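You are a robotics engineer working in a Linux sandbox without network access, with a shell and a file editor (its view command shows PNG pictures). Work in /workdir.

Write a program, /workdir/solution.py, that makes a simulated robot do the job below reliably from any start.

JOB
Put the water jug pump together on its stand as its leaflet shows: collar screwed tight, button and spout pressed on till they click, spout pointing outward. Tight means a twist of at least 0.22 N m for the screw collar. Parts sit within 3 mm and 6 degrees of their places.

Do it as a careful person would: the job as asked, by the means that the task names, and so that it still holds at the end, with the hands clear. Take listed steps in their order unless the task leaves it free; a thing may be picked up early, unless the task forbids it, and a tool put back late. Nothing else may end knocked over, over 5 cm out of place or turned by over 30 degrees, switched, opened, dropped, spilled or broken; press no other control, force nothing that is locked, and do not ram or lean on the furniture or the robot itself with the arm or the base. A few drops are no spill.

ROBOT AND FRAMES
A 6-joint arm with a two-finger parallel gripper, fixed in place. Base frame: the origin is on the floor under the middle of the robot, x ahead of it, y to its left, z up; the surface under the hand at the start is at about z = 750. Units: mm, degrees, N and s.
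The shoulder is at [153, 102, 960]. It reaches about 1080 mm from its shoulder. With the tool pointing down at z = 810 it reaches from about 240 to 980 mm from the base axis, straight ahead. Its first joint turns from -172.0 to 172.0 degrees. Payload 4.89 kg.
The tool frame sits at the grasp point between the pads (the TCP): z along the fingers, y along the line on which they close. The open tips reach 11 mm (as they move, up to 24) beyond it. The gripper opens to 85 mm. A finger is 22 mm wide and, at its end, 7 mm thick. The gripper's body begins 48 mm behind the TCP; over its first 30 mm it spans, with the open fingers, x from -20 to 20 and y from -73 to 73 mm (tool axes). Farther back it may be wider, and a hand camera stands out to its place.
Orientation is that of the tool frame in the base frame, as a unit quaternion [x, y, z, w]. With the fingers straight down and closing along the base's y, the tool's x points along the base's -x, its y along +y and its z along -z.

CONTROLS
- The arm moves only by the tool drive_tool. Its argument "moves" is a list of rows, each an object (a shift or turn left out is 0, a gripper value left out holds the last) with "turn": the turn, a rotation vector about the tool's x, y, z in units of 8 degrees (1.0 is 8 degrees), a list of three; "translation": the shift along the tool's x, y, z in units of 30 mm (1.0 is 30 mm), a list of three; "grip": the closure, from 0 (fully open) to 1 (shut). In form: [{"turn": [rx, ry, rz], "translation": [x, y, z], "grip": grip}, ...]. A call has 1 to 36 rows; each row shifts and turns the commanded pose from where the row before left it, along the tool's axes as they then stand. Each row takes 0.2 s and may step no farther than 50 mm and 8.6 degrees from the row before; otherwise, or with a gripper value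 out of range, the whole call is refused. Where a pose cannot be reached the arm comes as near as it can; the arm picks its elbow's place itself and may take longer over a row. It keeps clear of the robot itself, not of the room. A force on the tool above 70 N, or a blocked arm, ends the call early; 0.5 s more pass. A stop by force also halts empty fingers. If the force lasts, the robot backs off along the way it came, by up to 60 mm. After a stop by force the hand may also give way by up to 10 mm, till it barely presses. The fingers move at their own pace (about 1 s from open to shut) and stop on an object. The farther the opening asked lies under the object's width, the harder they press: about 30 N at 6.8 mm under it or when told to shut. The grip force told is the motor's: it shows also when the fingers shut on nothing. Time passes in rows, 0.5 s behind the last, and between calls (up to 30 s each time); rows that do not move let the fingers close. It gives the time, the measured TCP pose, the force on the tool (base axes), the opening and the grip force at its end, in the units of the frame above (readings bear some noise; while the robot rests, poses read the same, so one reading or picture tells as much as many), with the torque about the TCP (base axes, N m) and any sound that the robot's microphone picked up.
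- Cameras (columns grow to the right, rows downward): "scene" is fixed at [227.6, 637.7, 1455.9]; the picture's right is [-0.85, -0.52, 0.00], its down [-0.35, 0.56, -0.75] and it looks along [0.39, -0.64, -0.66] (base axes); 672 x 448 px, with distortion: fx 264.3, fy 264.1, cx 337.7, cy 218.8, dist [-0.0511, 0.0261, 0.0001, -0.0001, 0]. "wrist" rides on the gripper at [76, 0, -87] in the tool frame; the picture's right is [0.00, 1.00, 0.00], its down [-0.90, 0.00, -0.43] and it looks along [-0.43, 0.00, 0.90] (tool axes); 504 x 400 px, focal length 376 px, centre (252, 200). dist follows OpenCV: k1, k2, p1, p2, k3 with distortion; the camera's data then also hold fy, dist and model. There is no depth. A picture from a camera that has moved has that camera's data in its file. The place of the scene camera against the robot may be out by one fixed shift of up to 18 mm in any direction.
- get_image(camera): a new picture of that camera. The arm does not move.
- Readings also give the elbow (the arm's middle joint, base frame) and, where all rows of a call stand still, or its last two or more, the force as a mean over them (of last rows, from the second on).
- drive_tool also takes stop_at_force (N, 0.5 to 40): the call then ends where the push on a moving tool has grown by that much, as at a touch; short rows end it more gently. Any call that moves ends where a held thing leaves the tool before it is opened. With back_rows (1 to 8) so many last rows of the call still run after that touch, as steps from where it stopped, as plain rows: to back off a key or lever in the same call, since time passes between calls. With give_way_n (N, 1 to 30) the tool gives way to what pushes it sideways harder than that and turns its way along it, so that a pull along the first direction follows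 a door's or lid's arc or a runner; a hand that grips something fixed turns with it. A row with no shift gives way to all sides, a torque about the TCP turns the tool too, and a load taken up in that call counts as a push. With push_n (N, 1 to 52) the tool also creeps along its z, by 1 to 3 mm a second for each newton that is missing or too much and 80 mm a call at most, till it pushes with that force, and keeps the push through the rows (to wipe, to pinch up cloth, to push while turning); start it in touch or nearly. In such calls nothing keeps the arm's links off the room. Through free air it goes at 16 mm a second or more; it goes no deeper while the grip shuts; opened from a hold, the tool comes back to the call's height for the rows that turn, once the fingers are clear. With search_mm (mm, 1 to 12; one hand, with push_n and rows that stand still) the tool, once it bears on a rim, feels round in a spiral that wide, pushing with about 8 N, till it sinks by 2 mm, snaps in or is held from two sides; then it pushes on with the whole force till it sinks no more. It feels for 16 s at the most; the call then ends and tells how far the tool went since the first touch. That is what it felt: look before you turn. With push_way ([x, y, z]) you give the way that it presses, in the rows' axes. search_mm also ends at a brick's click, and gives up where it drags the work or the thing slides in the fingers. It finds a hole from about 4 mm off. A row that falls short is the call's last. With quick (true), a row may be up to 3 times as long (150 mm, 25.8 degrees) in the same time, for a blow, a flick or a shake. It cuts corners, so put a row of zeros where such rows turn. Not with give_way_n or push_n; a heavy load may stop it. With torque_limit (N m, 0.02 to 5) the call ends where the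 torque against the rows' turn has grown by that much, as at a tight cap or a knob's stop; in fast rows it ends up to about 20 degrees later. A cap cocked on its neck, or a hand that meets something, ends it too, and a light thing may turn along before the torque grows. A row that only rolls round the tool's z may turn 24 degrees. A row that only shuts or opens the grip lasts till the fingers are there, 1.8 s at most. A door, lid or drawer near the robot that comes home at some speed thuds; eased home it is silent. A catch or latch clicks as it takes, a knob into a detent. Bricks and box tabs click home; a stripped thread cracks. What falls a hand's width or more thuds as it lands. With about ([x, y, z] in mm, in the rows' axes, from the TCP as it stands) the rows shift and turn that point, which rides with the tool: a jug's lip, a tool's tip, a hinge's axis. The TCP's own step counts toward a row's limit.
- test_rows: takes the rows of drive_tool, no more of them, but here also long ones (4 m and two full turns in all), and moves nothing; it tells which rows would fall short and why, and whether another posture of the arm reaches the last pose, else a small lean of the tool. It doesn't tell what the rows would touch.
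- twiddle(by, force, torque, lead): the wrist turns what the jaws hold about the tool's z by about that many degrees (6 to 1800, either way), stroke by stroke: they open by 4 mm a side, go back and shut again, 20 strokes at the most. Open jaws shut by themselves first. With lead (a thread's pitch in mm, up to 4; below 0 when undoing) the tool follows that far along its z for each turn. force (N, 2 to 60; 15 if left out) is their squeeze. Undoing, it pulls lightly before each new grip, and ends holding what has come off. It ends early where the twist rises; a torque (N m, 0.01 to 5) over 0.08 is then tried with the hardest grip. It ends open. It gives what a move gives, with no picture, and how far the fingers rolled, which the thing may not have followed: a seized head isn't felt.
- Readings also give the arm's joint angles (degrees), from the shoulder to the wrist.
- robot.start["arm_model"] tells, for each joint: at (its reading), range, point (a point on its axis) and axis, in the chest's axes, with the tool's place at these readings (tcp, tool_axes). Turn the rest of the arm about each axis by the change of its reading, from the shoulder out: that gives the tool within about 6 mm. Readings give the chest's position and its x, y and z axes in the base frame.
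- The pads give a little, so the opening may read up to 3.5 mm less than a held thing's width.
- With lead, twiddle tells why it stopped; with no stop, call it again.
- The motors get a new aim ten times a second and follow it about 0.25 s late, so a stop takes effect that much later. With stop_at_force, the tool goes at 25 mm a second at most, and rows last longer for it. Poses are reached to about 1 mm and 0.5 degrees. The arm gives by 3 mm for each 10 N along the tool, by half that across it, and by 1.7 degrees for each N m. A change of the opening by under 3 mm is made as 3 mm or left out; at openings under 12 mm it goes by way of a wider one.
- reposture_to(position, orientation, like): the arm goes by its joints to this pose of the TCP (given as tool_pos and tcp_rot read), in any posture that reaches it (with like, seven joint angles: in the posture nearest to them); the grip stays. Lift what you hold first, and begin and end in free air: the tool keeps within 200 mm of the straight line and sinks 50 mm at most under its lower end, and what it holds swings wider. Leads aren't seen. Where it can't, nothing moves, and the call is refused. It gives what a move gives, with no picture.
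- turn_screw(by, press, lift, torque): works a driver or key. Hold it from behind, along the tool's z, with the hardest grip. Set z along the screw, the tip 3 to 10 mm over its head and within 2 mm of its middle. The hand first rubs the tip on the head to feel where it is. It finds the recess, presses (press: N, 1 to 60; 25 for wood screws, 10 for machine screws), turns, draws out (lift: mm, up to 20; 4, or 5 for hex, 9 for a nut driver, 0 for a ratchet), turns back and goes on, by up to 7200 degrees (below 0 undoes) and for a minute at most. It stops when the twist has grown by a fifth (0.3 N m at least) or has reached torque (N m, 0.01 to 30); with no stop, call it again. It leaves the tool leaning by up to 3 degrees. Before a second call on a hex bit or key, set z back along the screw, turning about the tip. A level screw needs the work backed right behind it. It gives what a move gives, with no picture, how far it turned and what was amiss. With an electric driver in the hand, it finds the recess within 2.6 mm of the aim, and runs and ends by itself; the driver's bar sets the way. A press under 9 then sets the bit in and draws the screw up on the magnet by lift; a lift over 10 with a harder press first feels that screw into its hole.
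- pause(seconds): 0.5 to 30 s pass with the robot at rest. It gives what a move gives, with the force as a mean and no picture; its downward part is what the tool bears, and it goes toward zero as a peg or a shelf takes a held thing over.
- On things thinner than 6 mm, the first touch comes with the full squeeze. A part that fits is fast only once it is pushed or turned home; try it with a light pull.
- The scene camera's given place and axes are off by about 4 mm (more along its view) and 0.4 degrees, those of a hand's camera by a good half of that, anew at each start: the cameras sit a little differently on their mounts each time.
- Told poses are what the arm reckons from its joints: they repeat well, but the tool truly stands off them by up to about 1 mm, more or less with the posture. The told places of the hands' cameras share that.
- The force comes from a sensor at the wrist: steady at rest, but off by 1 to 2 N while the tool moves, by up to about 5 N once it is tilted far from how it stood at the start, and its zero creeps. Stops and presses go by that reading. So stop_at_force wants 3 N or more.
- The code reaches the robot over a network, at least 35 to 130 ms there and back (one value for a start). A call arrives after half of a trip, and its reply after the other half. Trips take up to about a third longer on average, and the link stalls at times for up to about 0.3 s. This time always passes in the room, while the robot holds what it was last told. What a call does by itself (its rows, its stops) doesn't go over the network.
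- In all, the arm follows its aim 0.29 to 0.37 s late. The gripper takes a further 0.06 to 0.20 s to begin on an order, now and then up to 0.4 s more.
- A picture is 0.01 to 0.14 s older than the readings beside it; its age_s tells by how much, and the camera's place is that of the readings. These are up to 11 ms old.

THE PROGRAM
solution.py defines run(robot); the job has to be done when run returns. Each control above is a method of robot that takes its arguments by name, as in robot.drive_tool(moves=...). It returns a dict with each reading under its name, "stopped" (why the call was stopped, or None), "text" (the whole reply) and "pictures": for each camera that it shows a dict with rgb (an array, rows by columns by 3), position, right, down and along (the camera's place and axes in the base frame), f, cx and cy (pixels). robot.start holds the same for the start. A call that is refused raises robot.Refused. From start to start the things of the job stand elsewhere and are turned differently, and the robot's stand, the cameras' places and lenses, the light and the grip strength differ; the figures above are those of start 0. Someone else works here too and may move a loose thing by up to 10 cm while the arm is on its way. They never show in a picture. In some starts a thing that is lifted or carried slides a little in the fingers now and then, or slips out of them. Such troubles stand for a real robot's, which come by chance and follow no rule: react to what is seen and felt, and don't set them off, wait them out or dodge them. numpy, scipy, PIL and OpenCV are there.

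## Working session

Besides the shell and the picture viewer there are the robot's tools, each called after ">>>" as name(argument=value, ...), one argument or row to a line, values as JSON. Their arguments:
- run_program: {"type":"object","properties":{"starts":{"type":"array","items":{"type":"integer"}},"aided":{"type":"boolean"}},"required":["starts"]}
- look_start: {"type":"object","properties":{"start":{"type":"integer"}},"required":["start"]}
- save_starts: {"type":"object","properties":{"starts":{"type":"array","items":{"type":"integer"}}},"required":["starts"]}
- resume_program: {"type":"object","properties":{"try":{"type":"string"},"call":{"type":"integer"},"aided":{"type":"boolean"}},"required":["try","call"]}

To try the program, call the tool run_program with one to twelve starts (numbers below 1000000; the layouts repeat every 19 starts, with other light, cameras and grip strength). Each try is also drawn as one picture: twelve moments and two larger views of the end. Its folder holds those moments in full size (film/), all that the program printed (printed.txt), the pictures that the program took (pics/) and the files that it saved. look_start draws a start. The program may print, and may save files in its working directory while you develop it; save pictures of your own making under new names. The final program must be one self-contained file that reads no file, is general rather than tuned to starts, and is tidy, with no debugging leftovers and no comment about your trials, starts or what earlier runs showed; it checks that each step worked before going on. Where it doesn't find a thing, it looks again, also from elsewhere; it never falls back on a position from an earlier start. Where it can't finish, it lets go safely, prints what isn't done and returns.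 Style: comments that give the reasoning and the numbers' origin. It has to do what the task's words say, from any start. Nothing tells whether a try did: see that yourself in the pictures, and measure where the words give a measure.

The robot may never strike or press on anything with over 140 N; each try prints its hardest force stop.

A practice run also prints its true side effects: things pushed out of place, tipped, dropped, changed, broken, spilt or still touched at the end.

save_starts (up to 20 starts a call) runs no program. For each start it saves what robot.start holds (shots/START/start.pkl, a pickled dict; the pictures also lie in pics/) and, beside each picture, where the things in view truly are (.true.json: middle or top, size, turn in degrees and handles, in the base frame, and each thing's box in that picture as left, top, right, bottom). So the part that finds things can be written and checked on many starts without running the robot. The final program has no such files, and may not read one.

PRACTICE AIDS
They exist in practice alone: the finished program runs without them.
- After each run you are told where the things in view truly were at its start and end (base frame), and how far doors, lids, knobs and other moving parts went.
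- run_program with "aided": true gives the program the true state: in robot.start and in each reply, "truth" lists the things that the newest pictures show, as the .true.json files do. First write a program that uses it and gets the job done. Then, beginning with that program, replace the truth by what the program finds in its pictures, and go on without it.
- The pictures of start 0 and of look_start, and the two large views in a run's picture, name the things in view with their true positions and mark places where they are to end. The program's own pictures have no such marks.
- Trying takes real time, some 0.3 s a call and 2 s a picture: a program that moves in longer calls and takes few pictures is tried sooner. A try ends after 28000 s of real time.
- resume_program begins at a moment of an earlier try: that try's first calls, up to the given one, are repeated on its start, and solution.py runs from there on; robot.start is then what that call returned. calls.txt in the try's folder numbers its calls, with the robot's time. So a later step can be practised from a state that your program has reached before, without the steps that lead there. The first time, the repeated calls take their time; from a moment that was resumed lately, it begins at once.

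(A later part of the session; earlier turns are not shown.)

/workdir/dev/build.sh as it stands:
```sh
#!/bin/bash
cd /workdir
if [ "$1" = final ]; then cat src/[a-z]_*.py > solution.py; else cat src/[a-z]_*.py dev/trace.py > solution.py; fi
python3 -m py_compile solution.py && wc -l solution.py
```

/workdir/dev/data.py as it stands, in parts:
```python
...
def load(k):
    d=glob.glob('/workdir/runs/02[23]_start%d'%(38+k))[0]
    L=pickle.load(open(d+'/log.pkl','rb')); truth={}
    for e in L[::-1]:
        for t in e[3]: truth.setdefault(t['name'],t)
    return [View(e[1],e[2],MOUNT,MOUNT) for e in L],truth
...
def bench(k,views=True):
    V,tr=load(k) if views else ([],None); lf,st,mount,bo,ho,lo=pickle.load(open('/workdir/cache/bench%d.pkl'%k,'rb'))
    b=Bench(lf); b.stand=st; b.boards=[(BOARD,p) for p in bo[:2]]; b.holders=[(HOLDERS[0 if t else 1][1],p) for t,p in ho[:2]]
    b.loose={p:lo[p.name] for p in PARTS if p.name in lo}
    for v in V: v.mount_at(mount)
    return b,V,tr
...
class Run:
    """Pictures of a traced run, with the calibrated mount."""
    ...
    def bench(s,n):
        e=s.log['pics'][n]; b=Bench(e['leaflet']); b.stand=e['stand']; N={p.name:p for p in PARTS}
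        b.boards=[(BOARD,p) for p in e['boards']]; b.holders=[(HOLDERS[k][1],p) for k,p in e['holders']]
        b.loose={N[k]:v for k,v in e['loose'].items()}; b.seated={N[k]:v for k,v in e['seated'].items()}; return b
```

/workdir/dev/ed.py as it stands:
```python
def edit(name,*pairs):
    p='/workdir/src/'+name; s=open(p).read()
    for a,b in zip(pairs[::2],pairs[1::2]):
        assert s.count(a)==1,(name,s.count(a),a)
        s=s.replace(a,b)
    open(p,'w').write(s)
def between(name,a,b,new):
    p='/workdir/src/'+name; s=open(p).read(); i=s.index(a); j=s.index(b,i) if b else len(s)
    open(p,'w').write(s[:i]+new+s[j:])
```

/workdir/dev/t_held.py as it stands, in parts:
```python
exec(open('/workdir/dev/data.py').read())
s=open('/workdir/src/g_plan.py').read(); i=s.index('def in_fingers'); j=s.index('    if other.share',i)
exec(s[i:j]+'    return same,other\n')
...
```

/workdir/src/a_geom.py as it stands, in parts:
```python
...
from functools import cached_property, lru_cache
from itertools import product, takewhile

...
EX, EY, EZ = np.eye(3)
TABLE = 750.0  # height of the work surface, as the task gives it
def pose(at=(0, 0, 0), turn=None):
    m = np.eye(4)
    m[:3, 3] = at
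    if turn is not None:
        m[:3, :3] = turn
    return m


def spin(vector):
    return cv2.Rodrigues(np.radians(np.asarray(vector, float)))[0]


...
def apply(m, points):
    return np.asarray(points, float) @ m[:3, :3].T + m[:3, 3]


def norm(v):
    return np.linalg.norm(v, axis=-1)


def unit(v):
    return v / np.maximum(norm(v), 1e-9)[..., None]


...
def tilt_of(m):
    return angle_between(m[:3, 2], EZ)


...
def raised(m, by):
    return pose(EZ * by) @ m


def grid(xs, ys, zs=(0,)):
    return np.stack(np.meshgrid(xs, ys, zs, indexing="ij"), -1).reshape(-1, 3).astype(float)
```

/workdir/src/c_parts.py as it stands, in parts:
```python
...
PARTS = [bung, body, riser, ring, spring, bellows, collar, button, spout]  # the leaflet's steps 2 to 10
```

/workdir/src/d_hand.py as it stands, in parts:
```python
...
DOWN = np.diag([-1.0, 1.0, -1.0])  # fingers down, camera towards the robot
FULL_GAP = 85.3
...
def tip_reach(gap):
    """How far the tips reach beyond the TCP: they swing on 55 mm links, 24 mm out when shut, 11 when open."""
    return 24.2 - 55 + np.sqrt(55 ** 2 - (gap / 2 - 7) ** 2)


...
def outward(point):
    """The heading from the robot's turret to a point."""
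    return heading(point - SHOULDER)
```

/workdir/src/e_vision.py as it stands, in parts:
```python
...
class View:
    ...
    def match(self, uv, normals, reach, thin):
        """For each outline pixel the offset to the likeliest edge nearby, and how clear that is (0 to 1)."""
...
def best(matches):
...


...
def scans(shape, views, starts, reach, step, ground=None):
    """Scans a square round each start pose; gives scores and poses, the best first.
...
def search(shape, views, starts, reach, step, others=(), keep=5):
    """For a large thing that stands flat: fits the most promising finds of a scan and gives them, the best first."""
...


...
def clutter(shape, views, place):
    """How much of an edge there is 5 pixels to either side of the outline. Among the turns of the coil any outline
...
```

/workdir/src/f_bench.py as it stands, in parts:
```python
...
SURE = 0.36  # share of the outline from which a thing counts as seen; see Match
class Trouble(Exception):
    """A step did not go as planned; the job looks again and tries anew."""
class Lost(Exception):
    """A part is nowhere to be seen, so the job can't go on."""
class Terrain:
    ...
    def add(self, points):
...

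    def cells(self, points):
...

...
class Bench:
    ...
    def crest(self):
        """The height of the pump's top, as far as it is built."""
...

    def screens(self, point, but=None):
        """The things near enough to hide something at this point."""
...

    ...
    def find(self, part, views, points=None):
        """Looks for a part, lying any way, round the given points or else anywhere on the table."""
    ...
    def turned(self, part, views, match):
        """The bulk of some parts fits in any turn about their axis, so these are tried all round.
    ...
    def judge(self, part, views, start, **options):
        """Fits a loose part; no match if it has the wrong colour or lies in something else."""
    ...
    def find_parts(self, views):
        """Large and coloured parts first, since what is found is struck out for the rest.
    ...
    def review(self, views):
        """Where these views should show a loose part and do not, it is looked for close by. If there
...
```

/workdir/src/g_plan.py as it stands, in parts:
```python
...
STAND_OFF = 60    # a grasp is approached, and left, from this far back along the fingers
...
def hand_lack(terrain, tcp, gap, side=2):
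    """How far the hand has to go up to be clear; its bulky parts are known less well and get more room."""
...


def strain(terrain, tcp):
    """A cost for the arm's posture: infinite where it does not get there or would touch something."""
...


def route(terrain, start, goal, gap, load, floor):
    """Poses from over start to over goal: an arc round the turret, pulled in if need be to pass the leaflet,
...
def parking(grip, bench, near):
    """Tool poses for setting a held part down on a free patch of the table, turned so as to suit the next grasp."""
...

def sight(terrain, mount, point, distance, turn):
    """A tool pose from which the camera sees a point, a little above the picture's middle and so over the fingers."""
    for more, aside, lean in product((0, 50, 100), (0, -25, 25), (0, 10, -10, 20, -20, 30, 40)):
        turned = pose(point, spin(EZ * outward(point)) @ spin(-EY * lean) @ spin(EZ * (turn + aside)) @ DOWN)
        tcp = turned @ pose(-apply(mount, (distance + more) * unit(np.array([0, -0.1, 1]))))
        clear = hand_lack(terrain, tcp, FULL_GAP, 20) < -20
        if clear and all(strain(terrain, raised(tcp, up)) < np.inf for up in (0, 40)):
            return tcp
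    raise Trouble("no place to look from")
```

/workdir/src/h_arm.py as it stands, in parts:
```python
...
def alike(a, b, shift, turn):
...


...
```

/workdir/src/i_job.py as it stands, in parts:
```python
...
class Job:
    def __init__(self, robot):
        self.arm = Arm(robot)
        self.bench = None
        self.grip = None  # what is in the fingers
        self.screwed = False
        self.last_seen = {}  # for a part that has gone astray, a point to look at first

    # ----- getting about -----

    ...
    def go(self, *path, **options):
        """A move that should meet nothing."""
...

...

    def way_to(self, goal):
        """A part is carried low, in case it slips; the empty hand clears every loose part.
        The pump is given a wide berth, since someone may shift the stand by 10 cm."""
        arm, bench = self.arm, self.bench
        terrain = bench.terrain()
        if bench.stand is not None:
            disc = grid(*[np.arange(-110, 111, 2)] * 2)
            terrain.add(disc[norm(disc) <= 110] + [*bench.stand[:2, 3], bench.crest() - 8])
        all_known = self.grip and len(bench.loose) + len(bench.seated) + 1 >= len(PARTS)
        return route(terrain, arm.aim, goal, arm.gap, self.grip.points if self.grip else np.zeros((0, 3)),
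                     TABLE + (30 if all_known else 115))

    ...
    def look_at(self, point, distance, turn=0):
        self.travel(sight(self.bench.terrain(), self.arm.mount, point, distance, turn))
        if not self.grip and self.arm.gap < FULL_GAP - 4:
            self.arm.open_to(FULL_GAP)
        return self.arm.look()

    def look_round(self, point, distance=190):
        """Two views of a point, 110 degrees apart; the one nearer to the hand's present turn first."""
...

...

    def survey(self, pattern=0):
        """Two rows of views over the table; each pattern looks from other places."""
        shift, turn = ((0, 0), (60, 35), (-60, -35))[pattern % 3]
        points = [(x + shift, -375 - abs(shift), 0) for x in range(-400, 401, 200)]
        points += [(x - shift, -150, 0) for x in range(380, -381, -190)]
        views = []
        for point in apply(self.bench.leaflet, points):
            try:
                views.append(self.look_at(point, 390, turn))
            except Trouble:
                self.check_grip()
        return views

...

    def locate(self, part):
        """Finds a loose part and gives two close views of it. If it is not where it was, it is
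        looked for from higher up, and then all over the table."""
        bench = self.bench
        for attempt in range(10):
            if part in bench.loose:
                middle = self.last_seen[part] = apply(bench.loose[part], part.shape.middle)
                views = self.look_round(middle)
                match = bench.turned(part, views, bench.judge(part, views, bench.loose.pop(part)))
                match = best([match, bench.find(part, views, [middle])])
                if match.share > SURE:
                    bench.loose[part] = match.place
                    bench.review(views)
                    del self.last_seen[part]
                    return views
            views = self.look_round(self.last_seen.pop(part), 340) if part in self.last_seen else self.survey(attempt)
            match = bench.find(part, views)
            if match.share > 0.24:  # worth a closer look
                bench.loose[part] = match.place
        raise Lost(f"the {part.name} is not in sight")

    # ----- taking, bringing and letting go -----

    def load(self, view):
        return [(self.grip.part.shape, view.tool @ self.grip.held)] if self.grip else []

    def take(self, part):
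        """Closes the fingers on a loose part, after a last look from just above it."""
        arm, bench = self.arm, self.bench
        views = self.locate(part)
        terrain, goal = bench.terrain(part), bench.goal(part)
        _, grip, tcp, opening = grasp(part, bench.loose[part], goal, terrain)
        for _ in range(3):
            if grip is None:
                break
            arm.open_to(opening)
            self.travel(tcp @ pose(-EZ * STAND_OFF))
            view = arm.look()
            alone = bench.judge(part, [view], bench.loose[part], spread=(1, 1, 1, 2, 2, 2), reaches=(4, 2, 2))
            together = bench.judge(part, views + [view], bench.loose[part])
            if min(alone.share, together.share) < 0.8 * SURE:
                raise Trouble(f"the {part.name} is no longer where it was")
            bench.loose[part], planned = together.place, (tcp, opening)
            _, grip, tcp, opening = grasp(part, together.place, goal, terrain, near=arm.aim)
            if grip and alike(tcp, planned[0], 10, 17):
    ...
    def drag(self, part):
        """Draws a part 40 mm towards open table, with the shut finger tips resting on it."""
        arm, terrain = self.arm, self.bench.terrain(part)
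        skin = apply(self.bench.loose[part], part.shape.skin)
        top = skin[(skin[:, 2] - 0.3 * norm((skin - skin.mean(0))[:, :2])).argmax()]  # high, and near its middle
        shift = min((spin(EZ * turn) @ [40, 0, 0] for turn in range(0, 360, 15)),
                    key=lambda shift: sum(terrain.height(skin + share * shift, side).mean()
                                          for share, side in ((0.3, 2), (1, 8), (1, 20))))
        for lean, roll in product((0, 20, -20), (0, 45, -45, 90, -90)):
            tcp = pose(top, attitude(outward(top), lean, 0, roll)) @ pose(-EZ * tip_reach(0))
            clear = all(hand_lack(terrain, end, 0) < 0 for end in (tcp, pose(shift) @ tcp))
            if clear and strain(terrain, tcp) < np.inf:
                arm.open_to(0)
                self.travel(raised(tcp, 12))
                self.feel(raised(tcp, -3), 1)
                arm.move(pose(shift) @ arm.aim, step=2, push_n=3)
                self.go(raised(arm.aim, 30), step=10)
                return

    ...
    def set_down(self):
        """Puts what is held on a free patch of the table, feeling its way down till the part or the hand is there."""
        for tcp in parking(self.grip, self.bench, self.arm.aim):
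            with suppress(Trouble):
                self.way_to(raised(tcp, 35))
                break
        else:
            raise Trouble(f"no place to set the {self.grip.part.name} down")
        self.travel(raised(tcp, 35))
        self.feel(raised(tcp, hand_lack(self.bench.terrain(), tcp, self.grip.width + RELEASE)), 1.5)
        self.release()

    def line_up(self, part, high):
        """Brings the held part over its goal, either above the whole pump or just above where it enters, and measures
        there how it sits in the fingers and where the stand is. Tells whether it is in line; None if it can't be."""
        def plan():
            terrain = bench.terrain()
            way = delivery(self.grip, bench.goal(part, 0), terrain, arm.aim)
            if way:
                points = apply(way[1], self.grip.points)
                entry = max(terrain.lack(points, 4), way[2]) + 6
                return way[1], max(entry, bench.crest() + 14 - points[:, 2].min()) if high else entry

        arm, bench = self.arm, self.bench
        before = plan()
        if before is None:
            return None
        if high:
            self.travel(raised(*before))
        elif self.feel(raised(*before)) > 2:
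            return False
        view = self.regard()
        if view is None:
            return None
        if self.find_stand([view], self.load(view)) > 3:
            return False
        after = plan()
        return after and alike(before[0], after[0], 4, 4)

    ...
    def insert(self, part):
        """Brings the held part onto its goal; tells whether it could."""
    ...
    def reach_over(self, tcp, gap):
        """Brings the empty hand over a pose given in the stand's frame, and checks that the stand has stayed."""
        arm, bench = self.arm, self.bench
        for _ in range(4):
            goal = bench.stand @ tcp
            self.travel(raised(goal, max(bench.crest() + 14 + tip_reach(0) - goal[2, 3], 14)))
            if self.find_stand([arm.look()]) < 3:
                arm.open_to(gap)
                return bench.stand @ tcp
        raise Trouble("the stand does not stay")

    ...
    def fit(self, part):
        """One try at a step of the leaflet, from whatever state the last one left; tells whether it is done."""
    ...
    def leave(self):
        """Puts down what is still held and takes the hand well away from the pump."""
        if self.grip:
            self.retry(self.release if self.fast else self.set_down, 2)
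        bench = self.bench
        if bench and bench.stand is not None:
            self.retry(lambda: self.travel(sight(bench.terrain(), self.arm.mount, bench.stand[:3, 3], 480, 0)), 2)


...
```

```bash
cd /workdir && cat > dev/t_close.py <<'EOF'
exec(open('/workdir/dev/data.py').read())
import re
N={p.name:p for p in PARTS}; out=[]
for k,f in enumerate(sorted(glob.glob('/workdir/runs/03[5-8]*/trace.txt'))):
    if k%2!=int(sys.argv[1]): continue
    run=f.split('/')[3]; R=Run(run)
    for l in open(f):
        m=re.match(r' *\d+ +(\d+) +\d+ +locate (\w+ \w+) \[.*ERR \[([^\]]*)\]',l)
        if not m: continue
        n=int(m[1]); p=N[m[2]]; e=norm(np.array(m[3].split(),float))
        if n+1 not in R.log['pics']: continue
        b=R.bench(n+1)
        if p not in b.loose: continue
        V=[R(n-1),R(n)]; T=b.loose[p]; o=b.screens(apply(T,p.shape.middle),p)
        a=fit(p.shape,V,T,(.3,)*6,others=o,reaches=(2,2)); s=[fit(p.shape,[v],T,(.01,)*6,others=o,reaches=(2,)).share for v in V]
        out.append((run,n,p.name,e,tilt_of(T),a.share,a.count,min(s),clutter(p.shape,V,T)))
pickle.dump(out,open('/workdir/cache/close%s.pkl'%sys.argv[1],'wb'))
EOF
(OMP_NUM_THREADS=1 python3 dev/t_close.py 0 & OMP_NUM_THREADS=1 python3 dev/t_close.py 1; wait); python3 - <<'EOF'
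import pickle,numpy as np
o=pickle.load(open('/workdir/cache/close0.pkl','rb'))+pickle.load(open('/workdir/cache/close1.pkl','rb'))
for nm in sorted({x[2] for x in o}):
    t=[x for x in o if x[2]==nm and x[3]<8]; print(nm,len(t),'share',np.percentile([x[5] for x in t],[0,5,25,50]).round(2),'minview',np.percentile([x[7] for x in t],[0,5,50]).round(2))
    for x in sorted(t,key=lambda x:x[5])[:2]: print('     low',x[0],x[1],np.round(x[3:],2))
for x in o:
    if x[3]>=8: print('FALSE',x[:3],np.round(x[3:],2))
EOF
```

```text
neck bung 50 share [0.73 0.8  0.84 0.86] minview [0.7  0.76 0.84]
     low 036_start102 20 [8.10e-01 1.01e+00 7.30e-01 2.69e+02 7.00e-01 1.70e-01]
     low 037_start113 19 [5.40e-01 6.00e-02 7.70e-01 2.68e+02 7.40e-01 1.70e-01]
press button 51 share [0.83 0.85 0.89 0.9 ] minview [0.81 0.84 0.89]
     low 037_start122 77 [  1.01   0.32   0.83 191.     0.81   0.3 ]
     low 036_start102 78 [  1.     1.01   0.84 203.     0.84   0.27]
pump bellows 48 share [0.5  0.54 0.58 0.61] minview [0.43 0.49 0.57]
     low 036_start107 80 [8.80e-01 5.10e-01 5.00e-01 6.13e+02 4.30e-01 2.90e-01]
     low 035_start103 64 [1.10e+00 2.20e-01 5.30e-01 6.14e+02 5.00e-01 3.10e-01]
pump body 53 share [0.64 0.7  0.73 0.76] minview [0.62 0.66 0.73]
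     low 036_start107 37 [4.100e-01 9.041e+01 6.400e-01 5.710e+02 6.300e-01 1.500e-01]
     low 036_start107 27 [1.08e+00 3.00e-02 6.60e-01 7.59e+02 6.50e-01 3.70e-01]
pump spout 60 share [0.54 0.57 0.67 0.7 ] minview [0.48 0.53 0.66]
     low 037_start124 87 [  2.87   5.97   0.54 203.     0.5    0.29]
     low 036_start113 152 [  4.61   3.47   0.55 193.     0.54   0.24]
pump spring 48 share [0.41 0.43 0.48 0.56] minview [0.35 0.38 0.52]
     low 035_start103 52 [2.16e+00 5.00e-01 4.10e-01 5.76e+02 3.50e-01 6.50e-01]
     low 035_start98 50 [3.03e+00 0.00e+00 4.20e-01 5.76e+02 4.00e-01 7.30e-01]
riser tube 60 share [0.4  0.54 0.62 0.68] minview [0.28 0.5  0.64]
     low 035_start101 97 [  4.53  71.28   0.4  194.     0.32   0.35]
     low 037_start119 40 [  4.98  19.42   0.43 153.     0.28   0.2 ]
screw collar 48 share [0.72 0.74 0.75 0.77] minview [0.7  0.71 0.75]
     low 037_start117 74 [4.500e-01 1.084e+01 7.200e-01 3.650e+02 7.000e-01 1.600e-01]
     low 037_start113 67 [9.00e-01 1.54e+00 7.30e-01 3.99e+02 7.10e-01 1.80e-01]
valve ring 59 share [0.78 0.83 0.87 0.88] minview [0.75 0.81 0.87]
     low 037_start113 43 [  0.54  27.87   0.78 142.     0.75   0.2 ]
     low 035_start102 50 [  0.64   0.95   0.8  156.     0.79   0.19]
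FALSE ('035_start102', 58, 'pump spring') [1.129e+01 2.310e+00 3.900e-01 4.540e+02 3.400e-01 6.200e-01]
FALSE ('036_start106', 64, 'pump spring') [8.410e+00 2.015e+01 3.600e-01 5.760e+02 2.600e-01 6.300e-01]
FALSE ('035_start99', 52, 'valve ring') [219.21   0.61   0.84 156.     0.84   0.27]
FALSE ('036_start107', 114, 'pump spout') [8.160e+00 8.945e+01 5.700e-01 2.810e+02 5.700e-01 2.300e-01]
FALSE ('038_start131', 46, 'riser tube') [5.4216e+02 8.9230e+01 4.9000e-01 1.9800e+02 4.9000e-01 2.1000e-01]
FALSE ('038_start131', 53, 'riser tube') [5.0869e+02 7.4900e+01 3.6000e-01 1.9800e+02 2.7000e-01 2.1000e-01]
FALSE ('038_start131', 56, 'riser tube') [5.0193e+02 9.0040e+01 4.1000e-01 1.9500e+02 3.5000e-01 2.4000e-01]
FALSE ('038_start131', 59, 'riser tube') [5.0825e+02 7.4040e+01 3.7000e-01 1.9500e+02 2.5000e-01 2.5000e-01]
```

```bash
cd /workdir && cat dev/t_find.py; cat dev/t_drop.py; cat > /tmp/q.py <<'EOF'
exec(open('/workdir/dev/data.py').read())
import re
for f in sorted(glob.glob('/workdir/runs/03[3-8]*/trace.txt')):
    run=f.split('/')[3]; R=Run(run)
    m=re.search(r' *\d+ +(\d+) +\d+ explore  stand',open(f).read())
    if not m or not R.log: continue
    n=int(m[1]); e=R.log['pics'][n+1]; b=R.bench(n+1); s=[]
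    for p in PARTS:
        t=e['truth'].get(p.name)
        if p not in b.loose: s.append(p.name+' missing')
        elif t and (norm(apply(b.loose[p],p.shape.middle)-t['centre'])>(6 if p is not spout else 10) or abs(tilt_of(b.loose[p])-t['tilt'])>10): s.append('%s %.0f t%.0f/%d'%(p.name,norm(apply(b.loose[p],p.shape.middle)-t['centre']),tilt_of(b.loose[p]),t['tilt']))
    if s: print(run,n,s)
EOF
OMP_NUM_THREADS=1 python3 /tmp/q.py
```

```text
exec(open('/workdir/dev/data.py').read())
for k in eval(sys.argv[1]):
    V,tr=load(k); t0=time.time(); t=tr['pump leaflet']
    b=Bench(fit(LEAFLET,V[:15],upright((*t['centre'][:2],750),t['yaw']),FLAT).place)
    S=V[5:15]; m2=b.find_stand(V[15:16]); sh,b.stand,mount=calibrate(V[15:],m2.place,MOUNT)
    for v in V: v.mount_at(mount)
    t2=time.time(); b.find_boards(S); t3=time.time()
    out=[]
    for part in (body, collar, bung, button, ring, spout, bellows, spring, riser):
        m=b.find(part,S)
        if m.share>SURE: b.loose[part]=m.place
        out.append((err(part,m.place,tr[part.name]) if m.count and part.name in tr else part.name+' NONE')+' %.2f'%m.share)
    print(k,'%.2f'%sh,len(b.boards),' | '.join(out),'times %.0f %.0f'%(t3-t2,time.time()-t3),flush=True)
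    pickle.dump((b.leaflet,b.stand,mount,[p for _,p in b.boards],[(int(s.bounds[1,2])>35,p) for s,p in b.holders],{p.name:T for p,T in b.loose.items()}),open('/workdir/cache/bench%d.pkl'%k,'wb'))
exec(open('/workdir/dev/data.py').read())
rng=np.random.default_rng(int(sys.argv[3]) if len(sys.argv)>3 else 0)
def rests(p):
    if p is spout: return {'+y':spin(EY*0)@swing(unit(np.array([.02,1,.105])),-EZ),'-y':swing(unit(np.array([.02,-1,.105])),-EZ)}
    if p is body: return {'s+':swing(p.beds[1],-EZ),'s-':swing(p.beds[2],-EZ),'top':swing(p.beds[3],-EZ)}
    if p is riser: return {'lie':spin(EY*82.7)}
    if p is bellows: return {'lie':spin(EY*96)}
    if p in (ring,spring): return {'lie':spin(EY*90)}
    return {'wheel':spin(EY*(90 if p is not bung else 115)),'top':spin(EY*180)}
def settle(p,T):
    R=T[:3,:3]; t=tilt_of(T)
    if p.tip and t<p.tip/0.7: R=swing(R[:,2],EZ)@R
    elif p.shape.round:
        w={riser:82.7,bellows:96,bung:115}.get(p,90) if t<140 else 180
        R=spin(EZ*heading(R[:,2]))@spin(EY*w)
    else:
        bed=min(p.beds[1:],key=lambda b:(R@b)[2]); R=swing(R@bed,-EZ)@R
    P=pose(apply(T,p.shape.middle),R)@pose(-p.shape.middle); return raised(P,TABLE-apply(P,p.shape.skin)[:,2].min())
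class FA: pass
for p in [globals()[n] for n in sys.argv[1].split(',')]:
  for name,R in rests(p).items():
    res=[];t0=time.time()
    for k in eval(sys.argv[2]):
        b,_,_=bench(k,False)
        if p not in b.loose: continue
        home=b.loose[p][:3,3]
        for q in PARTS[:PARTS.index(p)]: b.loose.pop(q,None); b.seated[q]=q.seat
        del b.loose[p]; T=b.terrain()
        for _ in range(100):
            P=pose(home+rng.normal(0,50,3),spin(EZ*rng.uniform(0,360))@R); pts=apply(P,p.shape.skin)
            h=T.height(pts)
            if h.max()<TABLE+9 and np.ptp(h)<1: break
        P=raised(P,h.max()-pts[:,2].min()); log=''
        try:
            for i in range(4):
                c,g,tcp,op=grasp(p,P,b.goal(p),T)
                if g is None: raise Trouble("grip")
                d=delivery(g,b.goal(p),T); log+='%d'%round(angle_between(g.held[:3,2],-EZ))
                if d:
                    log+='ok'+('%+d'%heading((inv(b.stand)@d[1]@g.held)[:3,0]) if p is spout else ''); break
                tcp=parking(g,b,tcp); P=settle(p,tcp@g.held); log+='>t%d>'%tilt_of(P)
            else: log+='LOOP'
        except Trouble as e: log+='FAIL(%s)'%str(e)[:9]
        res.append(log)
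    print(p.name,name,' '.join(res),'%.0fs'%(time.time()-t0),flush=True)
033_start64 18 ['pump spring missing']
033_start76 18 ['pump body 18 t1/10']
033_start82 17 ['screw collar 1 t10/0']
033_start83 16 ['pump spring missing']
034_start87 17 ['riser tube 108 t158/0']
034_start88 18 ['pump spring 7 t3/0']
034_start90 18 ['pump spring 14 t26/0']
034_start93 16 ['pump spring 10 t1/0']
035_start102 18 ['pump spring 11 t15/0', 'screw collar missing']
035_start95 16 ['pump spring 109 t34/0']
036_start107 17 ['pump spring missing']
036_start108 21 ['pump spring 10 t18/0']
036_start112 17 ['pump spring 7 t0/0']
036_start113 17 ['pump spout 17 t4/2']
037_start115 16 ['valve ring 2 t13/0', 'pump spring 6 t0/0']
037_start119 22 ['riser tube 39 t139/0']
038_start128 18 ['pump spring 7 t0/0', 'press button 2 t17/0']
038_start131 16 ['riser tube 416 t94/0', 'pump bellows 6 t1/0']
```

```bash
cd /workdir && cat > /tmp/e4.py <<'EOF'
import sys; sys.path.insert(0,'/workdir/dev')
from ed import *
between('f_bench.py',"            for score, place in scans(shape, views, starts, reach, 4, lambda","        return self.turned(part, views, found)",
"""            finds = scans(shape, views, starts, reach, 4, lambda p: beds.tops[beds.cells(p)])
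            # Most parts stand on their feet, so the best upright find gets a fit even where it scores less.
            standing = [place for score, place in finds if tilt_of(place) < 1 and score > 0.5 * top][:1]
            for place in standing + [place for score, place in finds[:6] if score > 0.8 * top]:
                match = self.judge(part, views, place)
                if match.count and (not plain or clutter(shape, views, match.place) < 0.8 * match.share):
                    found, top = best([found, match]), max(top, finds[0][0])
            if found.share > 0.5 and found.count > 150:  # more than a table's edge and a tile joint can fake
                break
""")
EOF
python3 /tmp/e4.py; cat > dev/t_survey.py <<'EOF'
exec(open('/workdir/dev/data.py').read())
import re
for run in sys.argv[1:]:
    run=run.rstrip('/').split('/')[-1]; R=Run(run); tr=open('/workdir/runs/%s/trace.txt'%run).read()
    n=int(re.search(r' *\d+ +(\d+) +\d+ explore  stand',tr)[1]); m=re.search(r' *\d+ +(\d+) +\d+ +survey  (\d+)',tr); k,c=int(m[1]),int(m[2])
    V=[R(i) for i in range(k-c+1,k+1)]; b=R.bench(n+1); e=R.log['pics'][k]; s=[]; t0=time.time()
    b.find_parts(V)
    for p in PARTS:
        t=e['truth'].get(p.name)
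        if p not in b.loose: s.append(p.name+' missing')
        elif t and (norm(apply(b.loose[p],p.shape.middle)-t['centre'])>(8 if p is not spout else 10) or abs(tilt_of(b.loose[p])-t['tilt'])>10): s.append('%s %.0f t%.0f/%d'%(p.name,norm(apply(b.loose[p],p.shape.middle)-t['centre']),tilt_of(b.loose[p]),t['tilt']))
    print(run,'%.0fs'%(time.time()-t0),s,flush=True)
EOF
export OMP_NUM_THREADS=1; (python3 dev/t_survey.py 038_start131 037_start119 034_start87 033_start64 033_start83 033_start76 036_start113 & python3 dev/t_survey.py 036_start107 035_start95 034_start90 036_start108 035_start102 034_start93 038_start128; wait)
```

```text
038_start131 22s []
036_start107 26s ['pump spring missing']
035_start95 29s ['pump spring 110 t35/0']
037_start119 37s []
034_start90 24s ['pump spring 14 t26/0']
034_start87 26s []
036_start108 21s ['pump spring 10 t18/0']
033_start64 29s []
035_start102 19s []
033_start83 20s []
034_start93 27s []
033_start76 29s []
038_start128 19s ['press button 2 t17/0']
036_start113 45s ['pump spout 17 t4/2']
```

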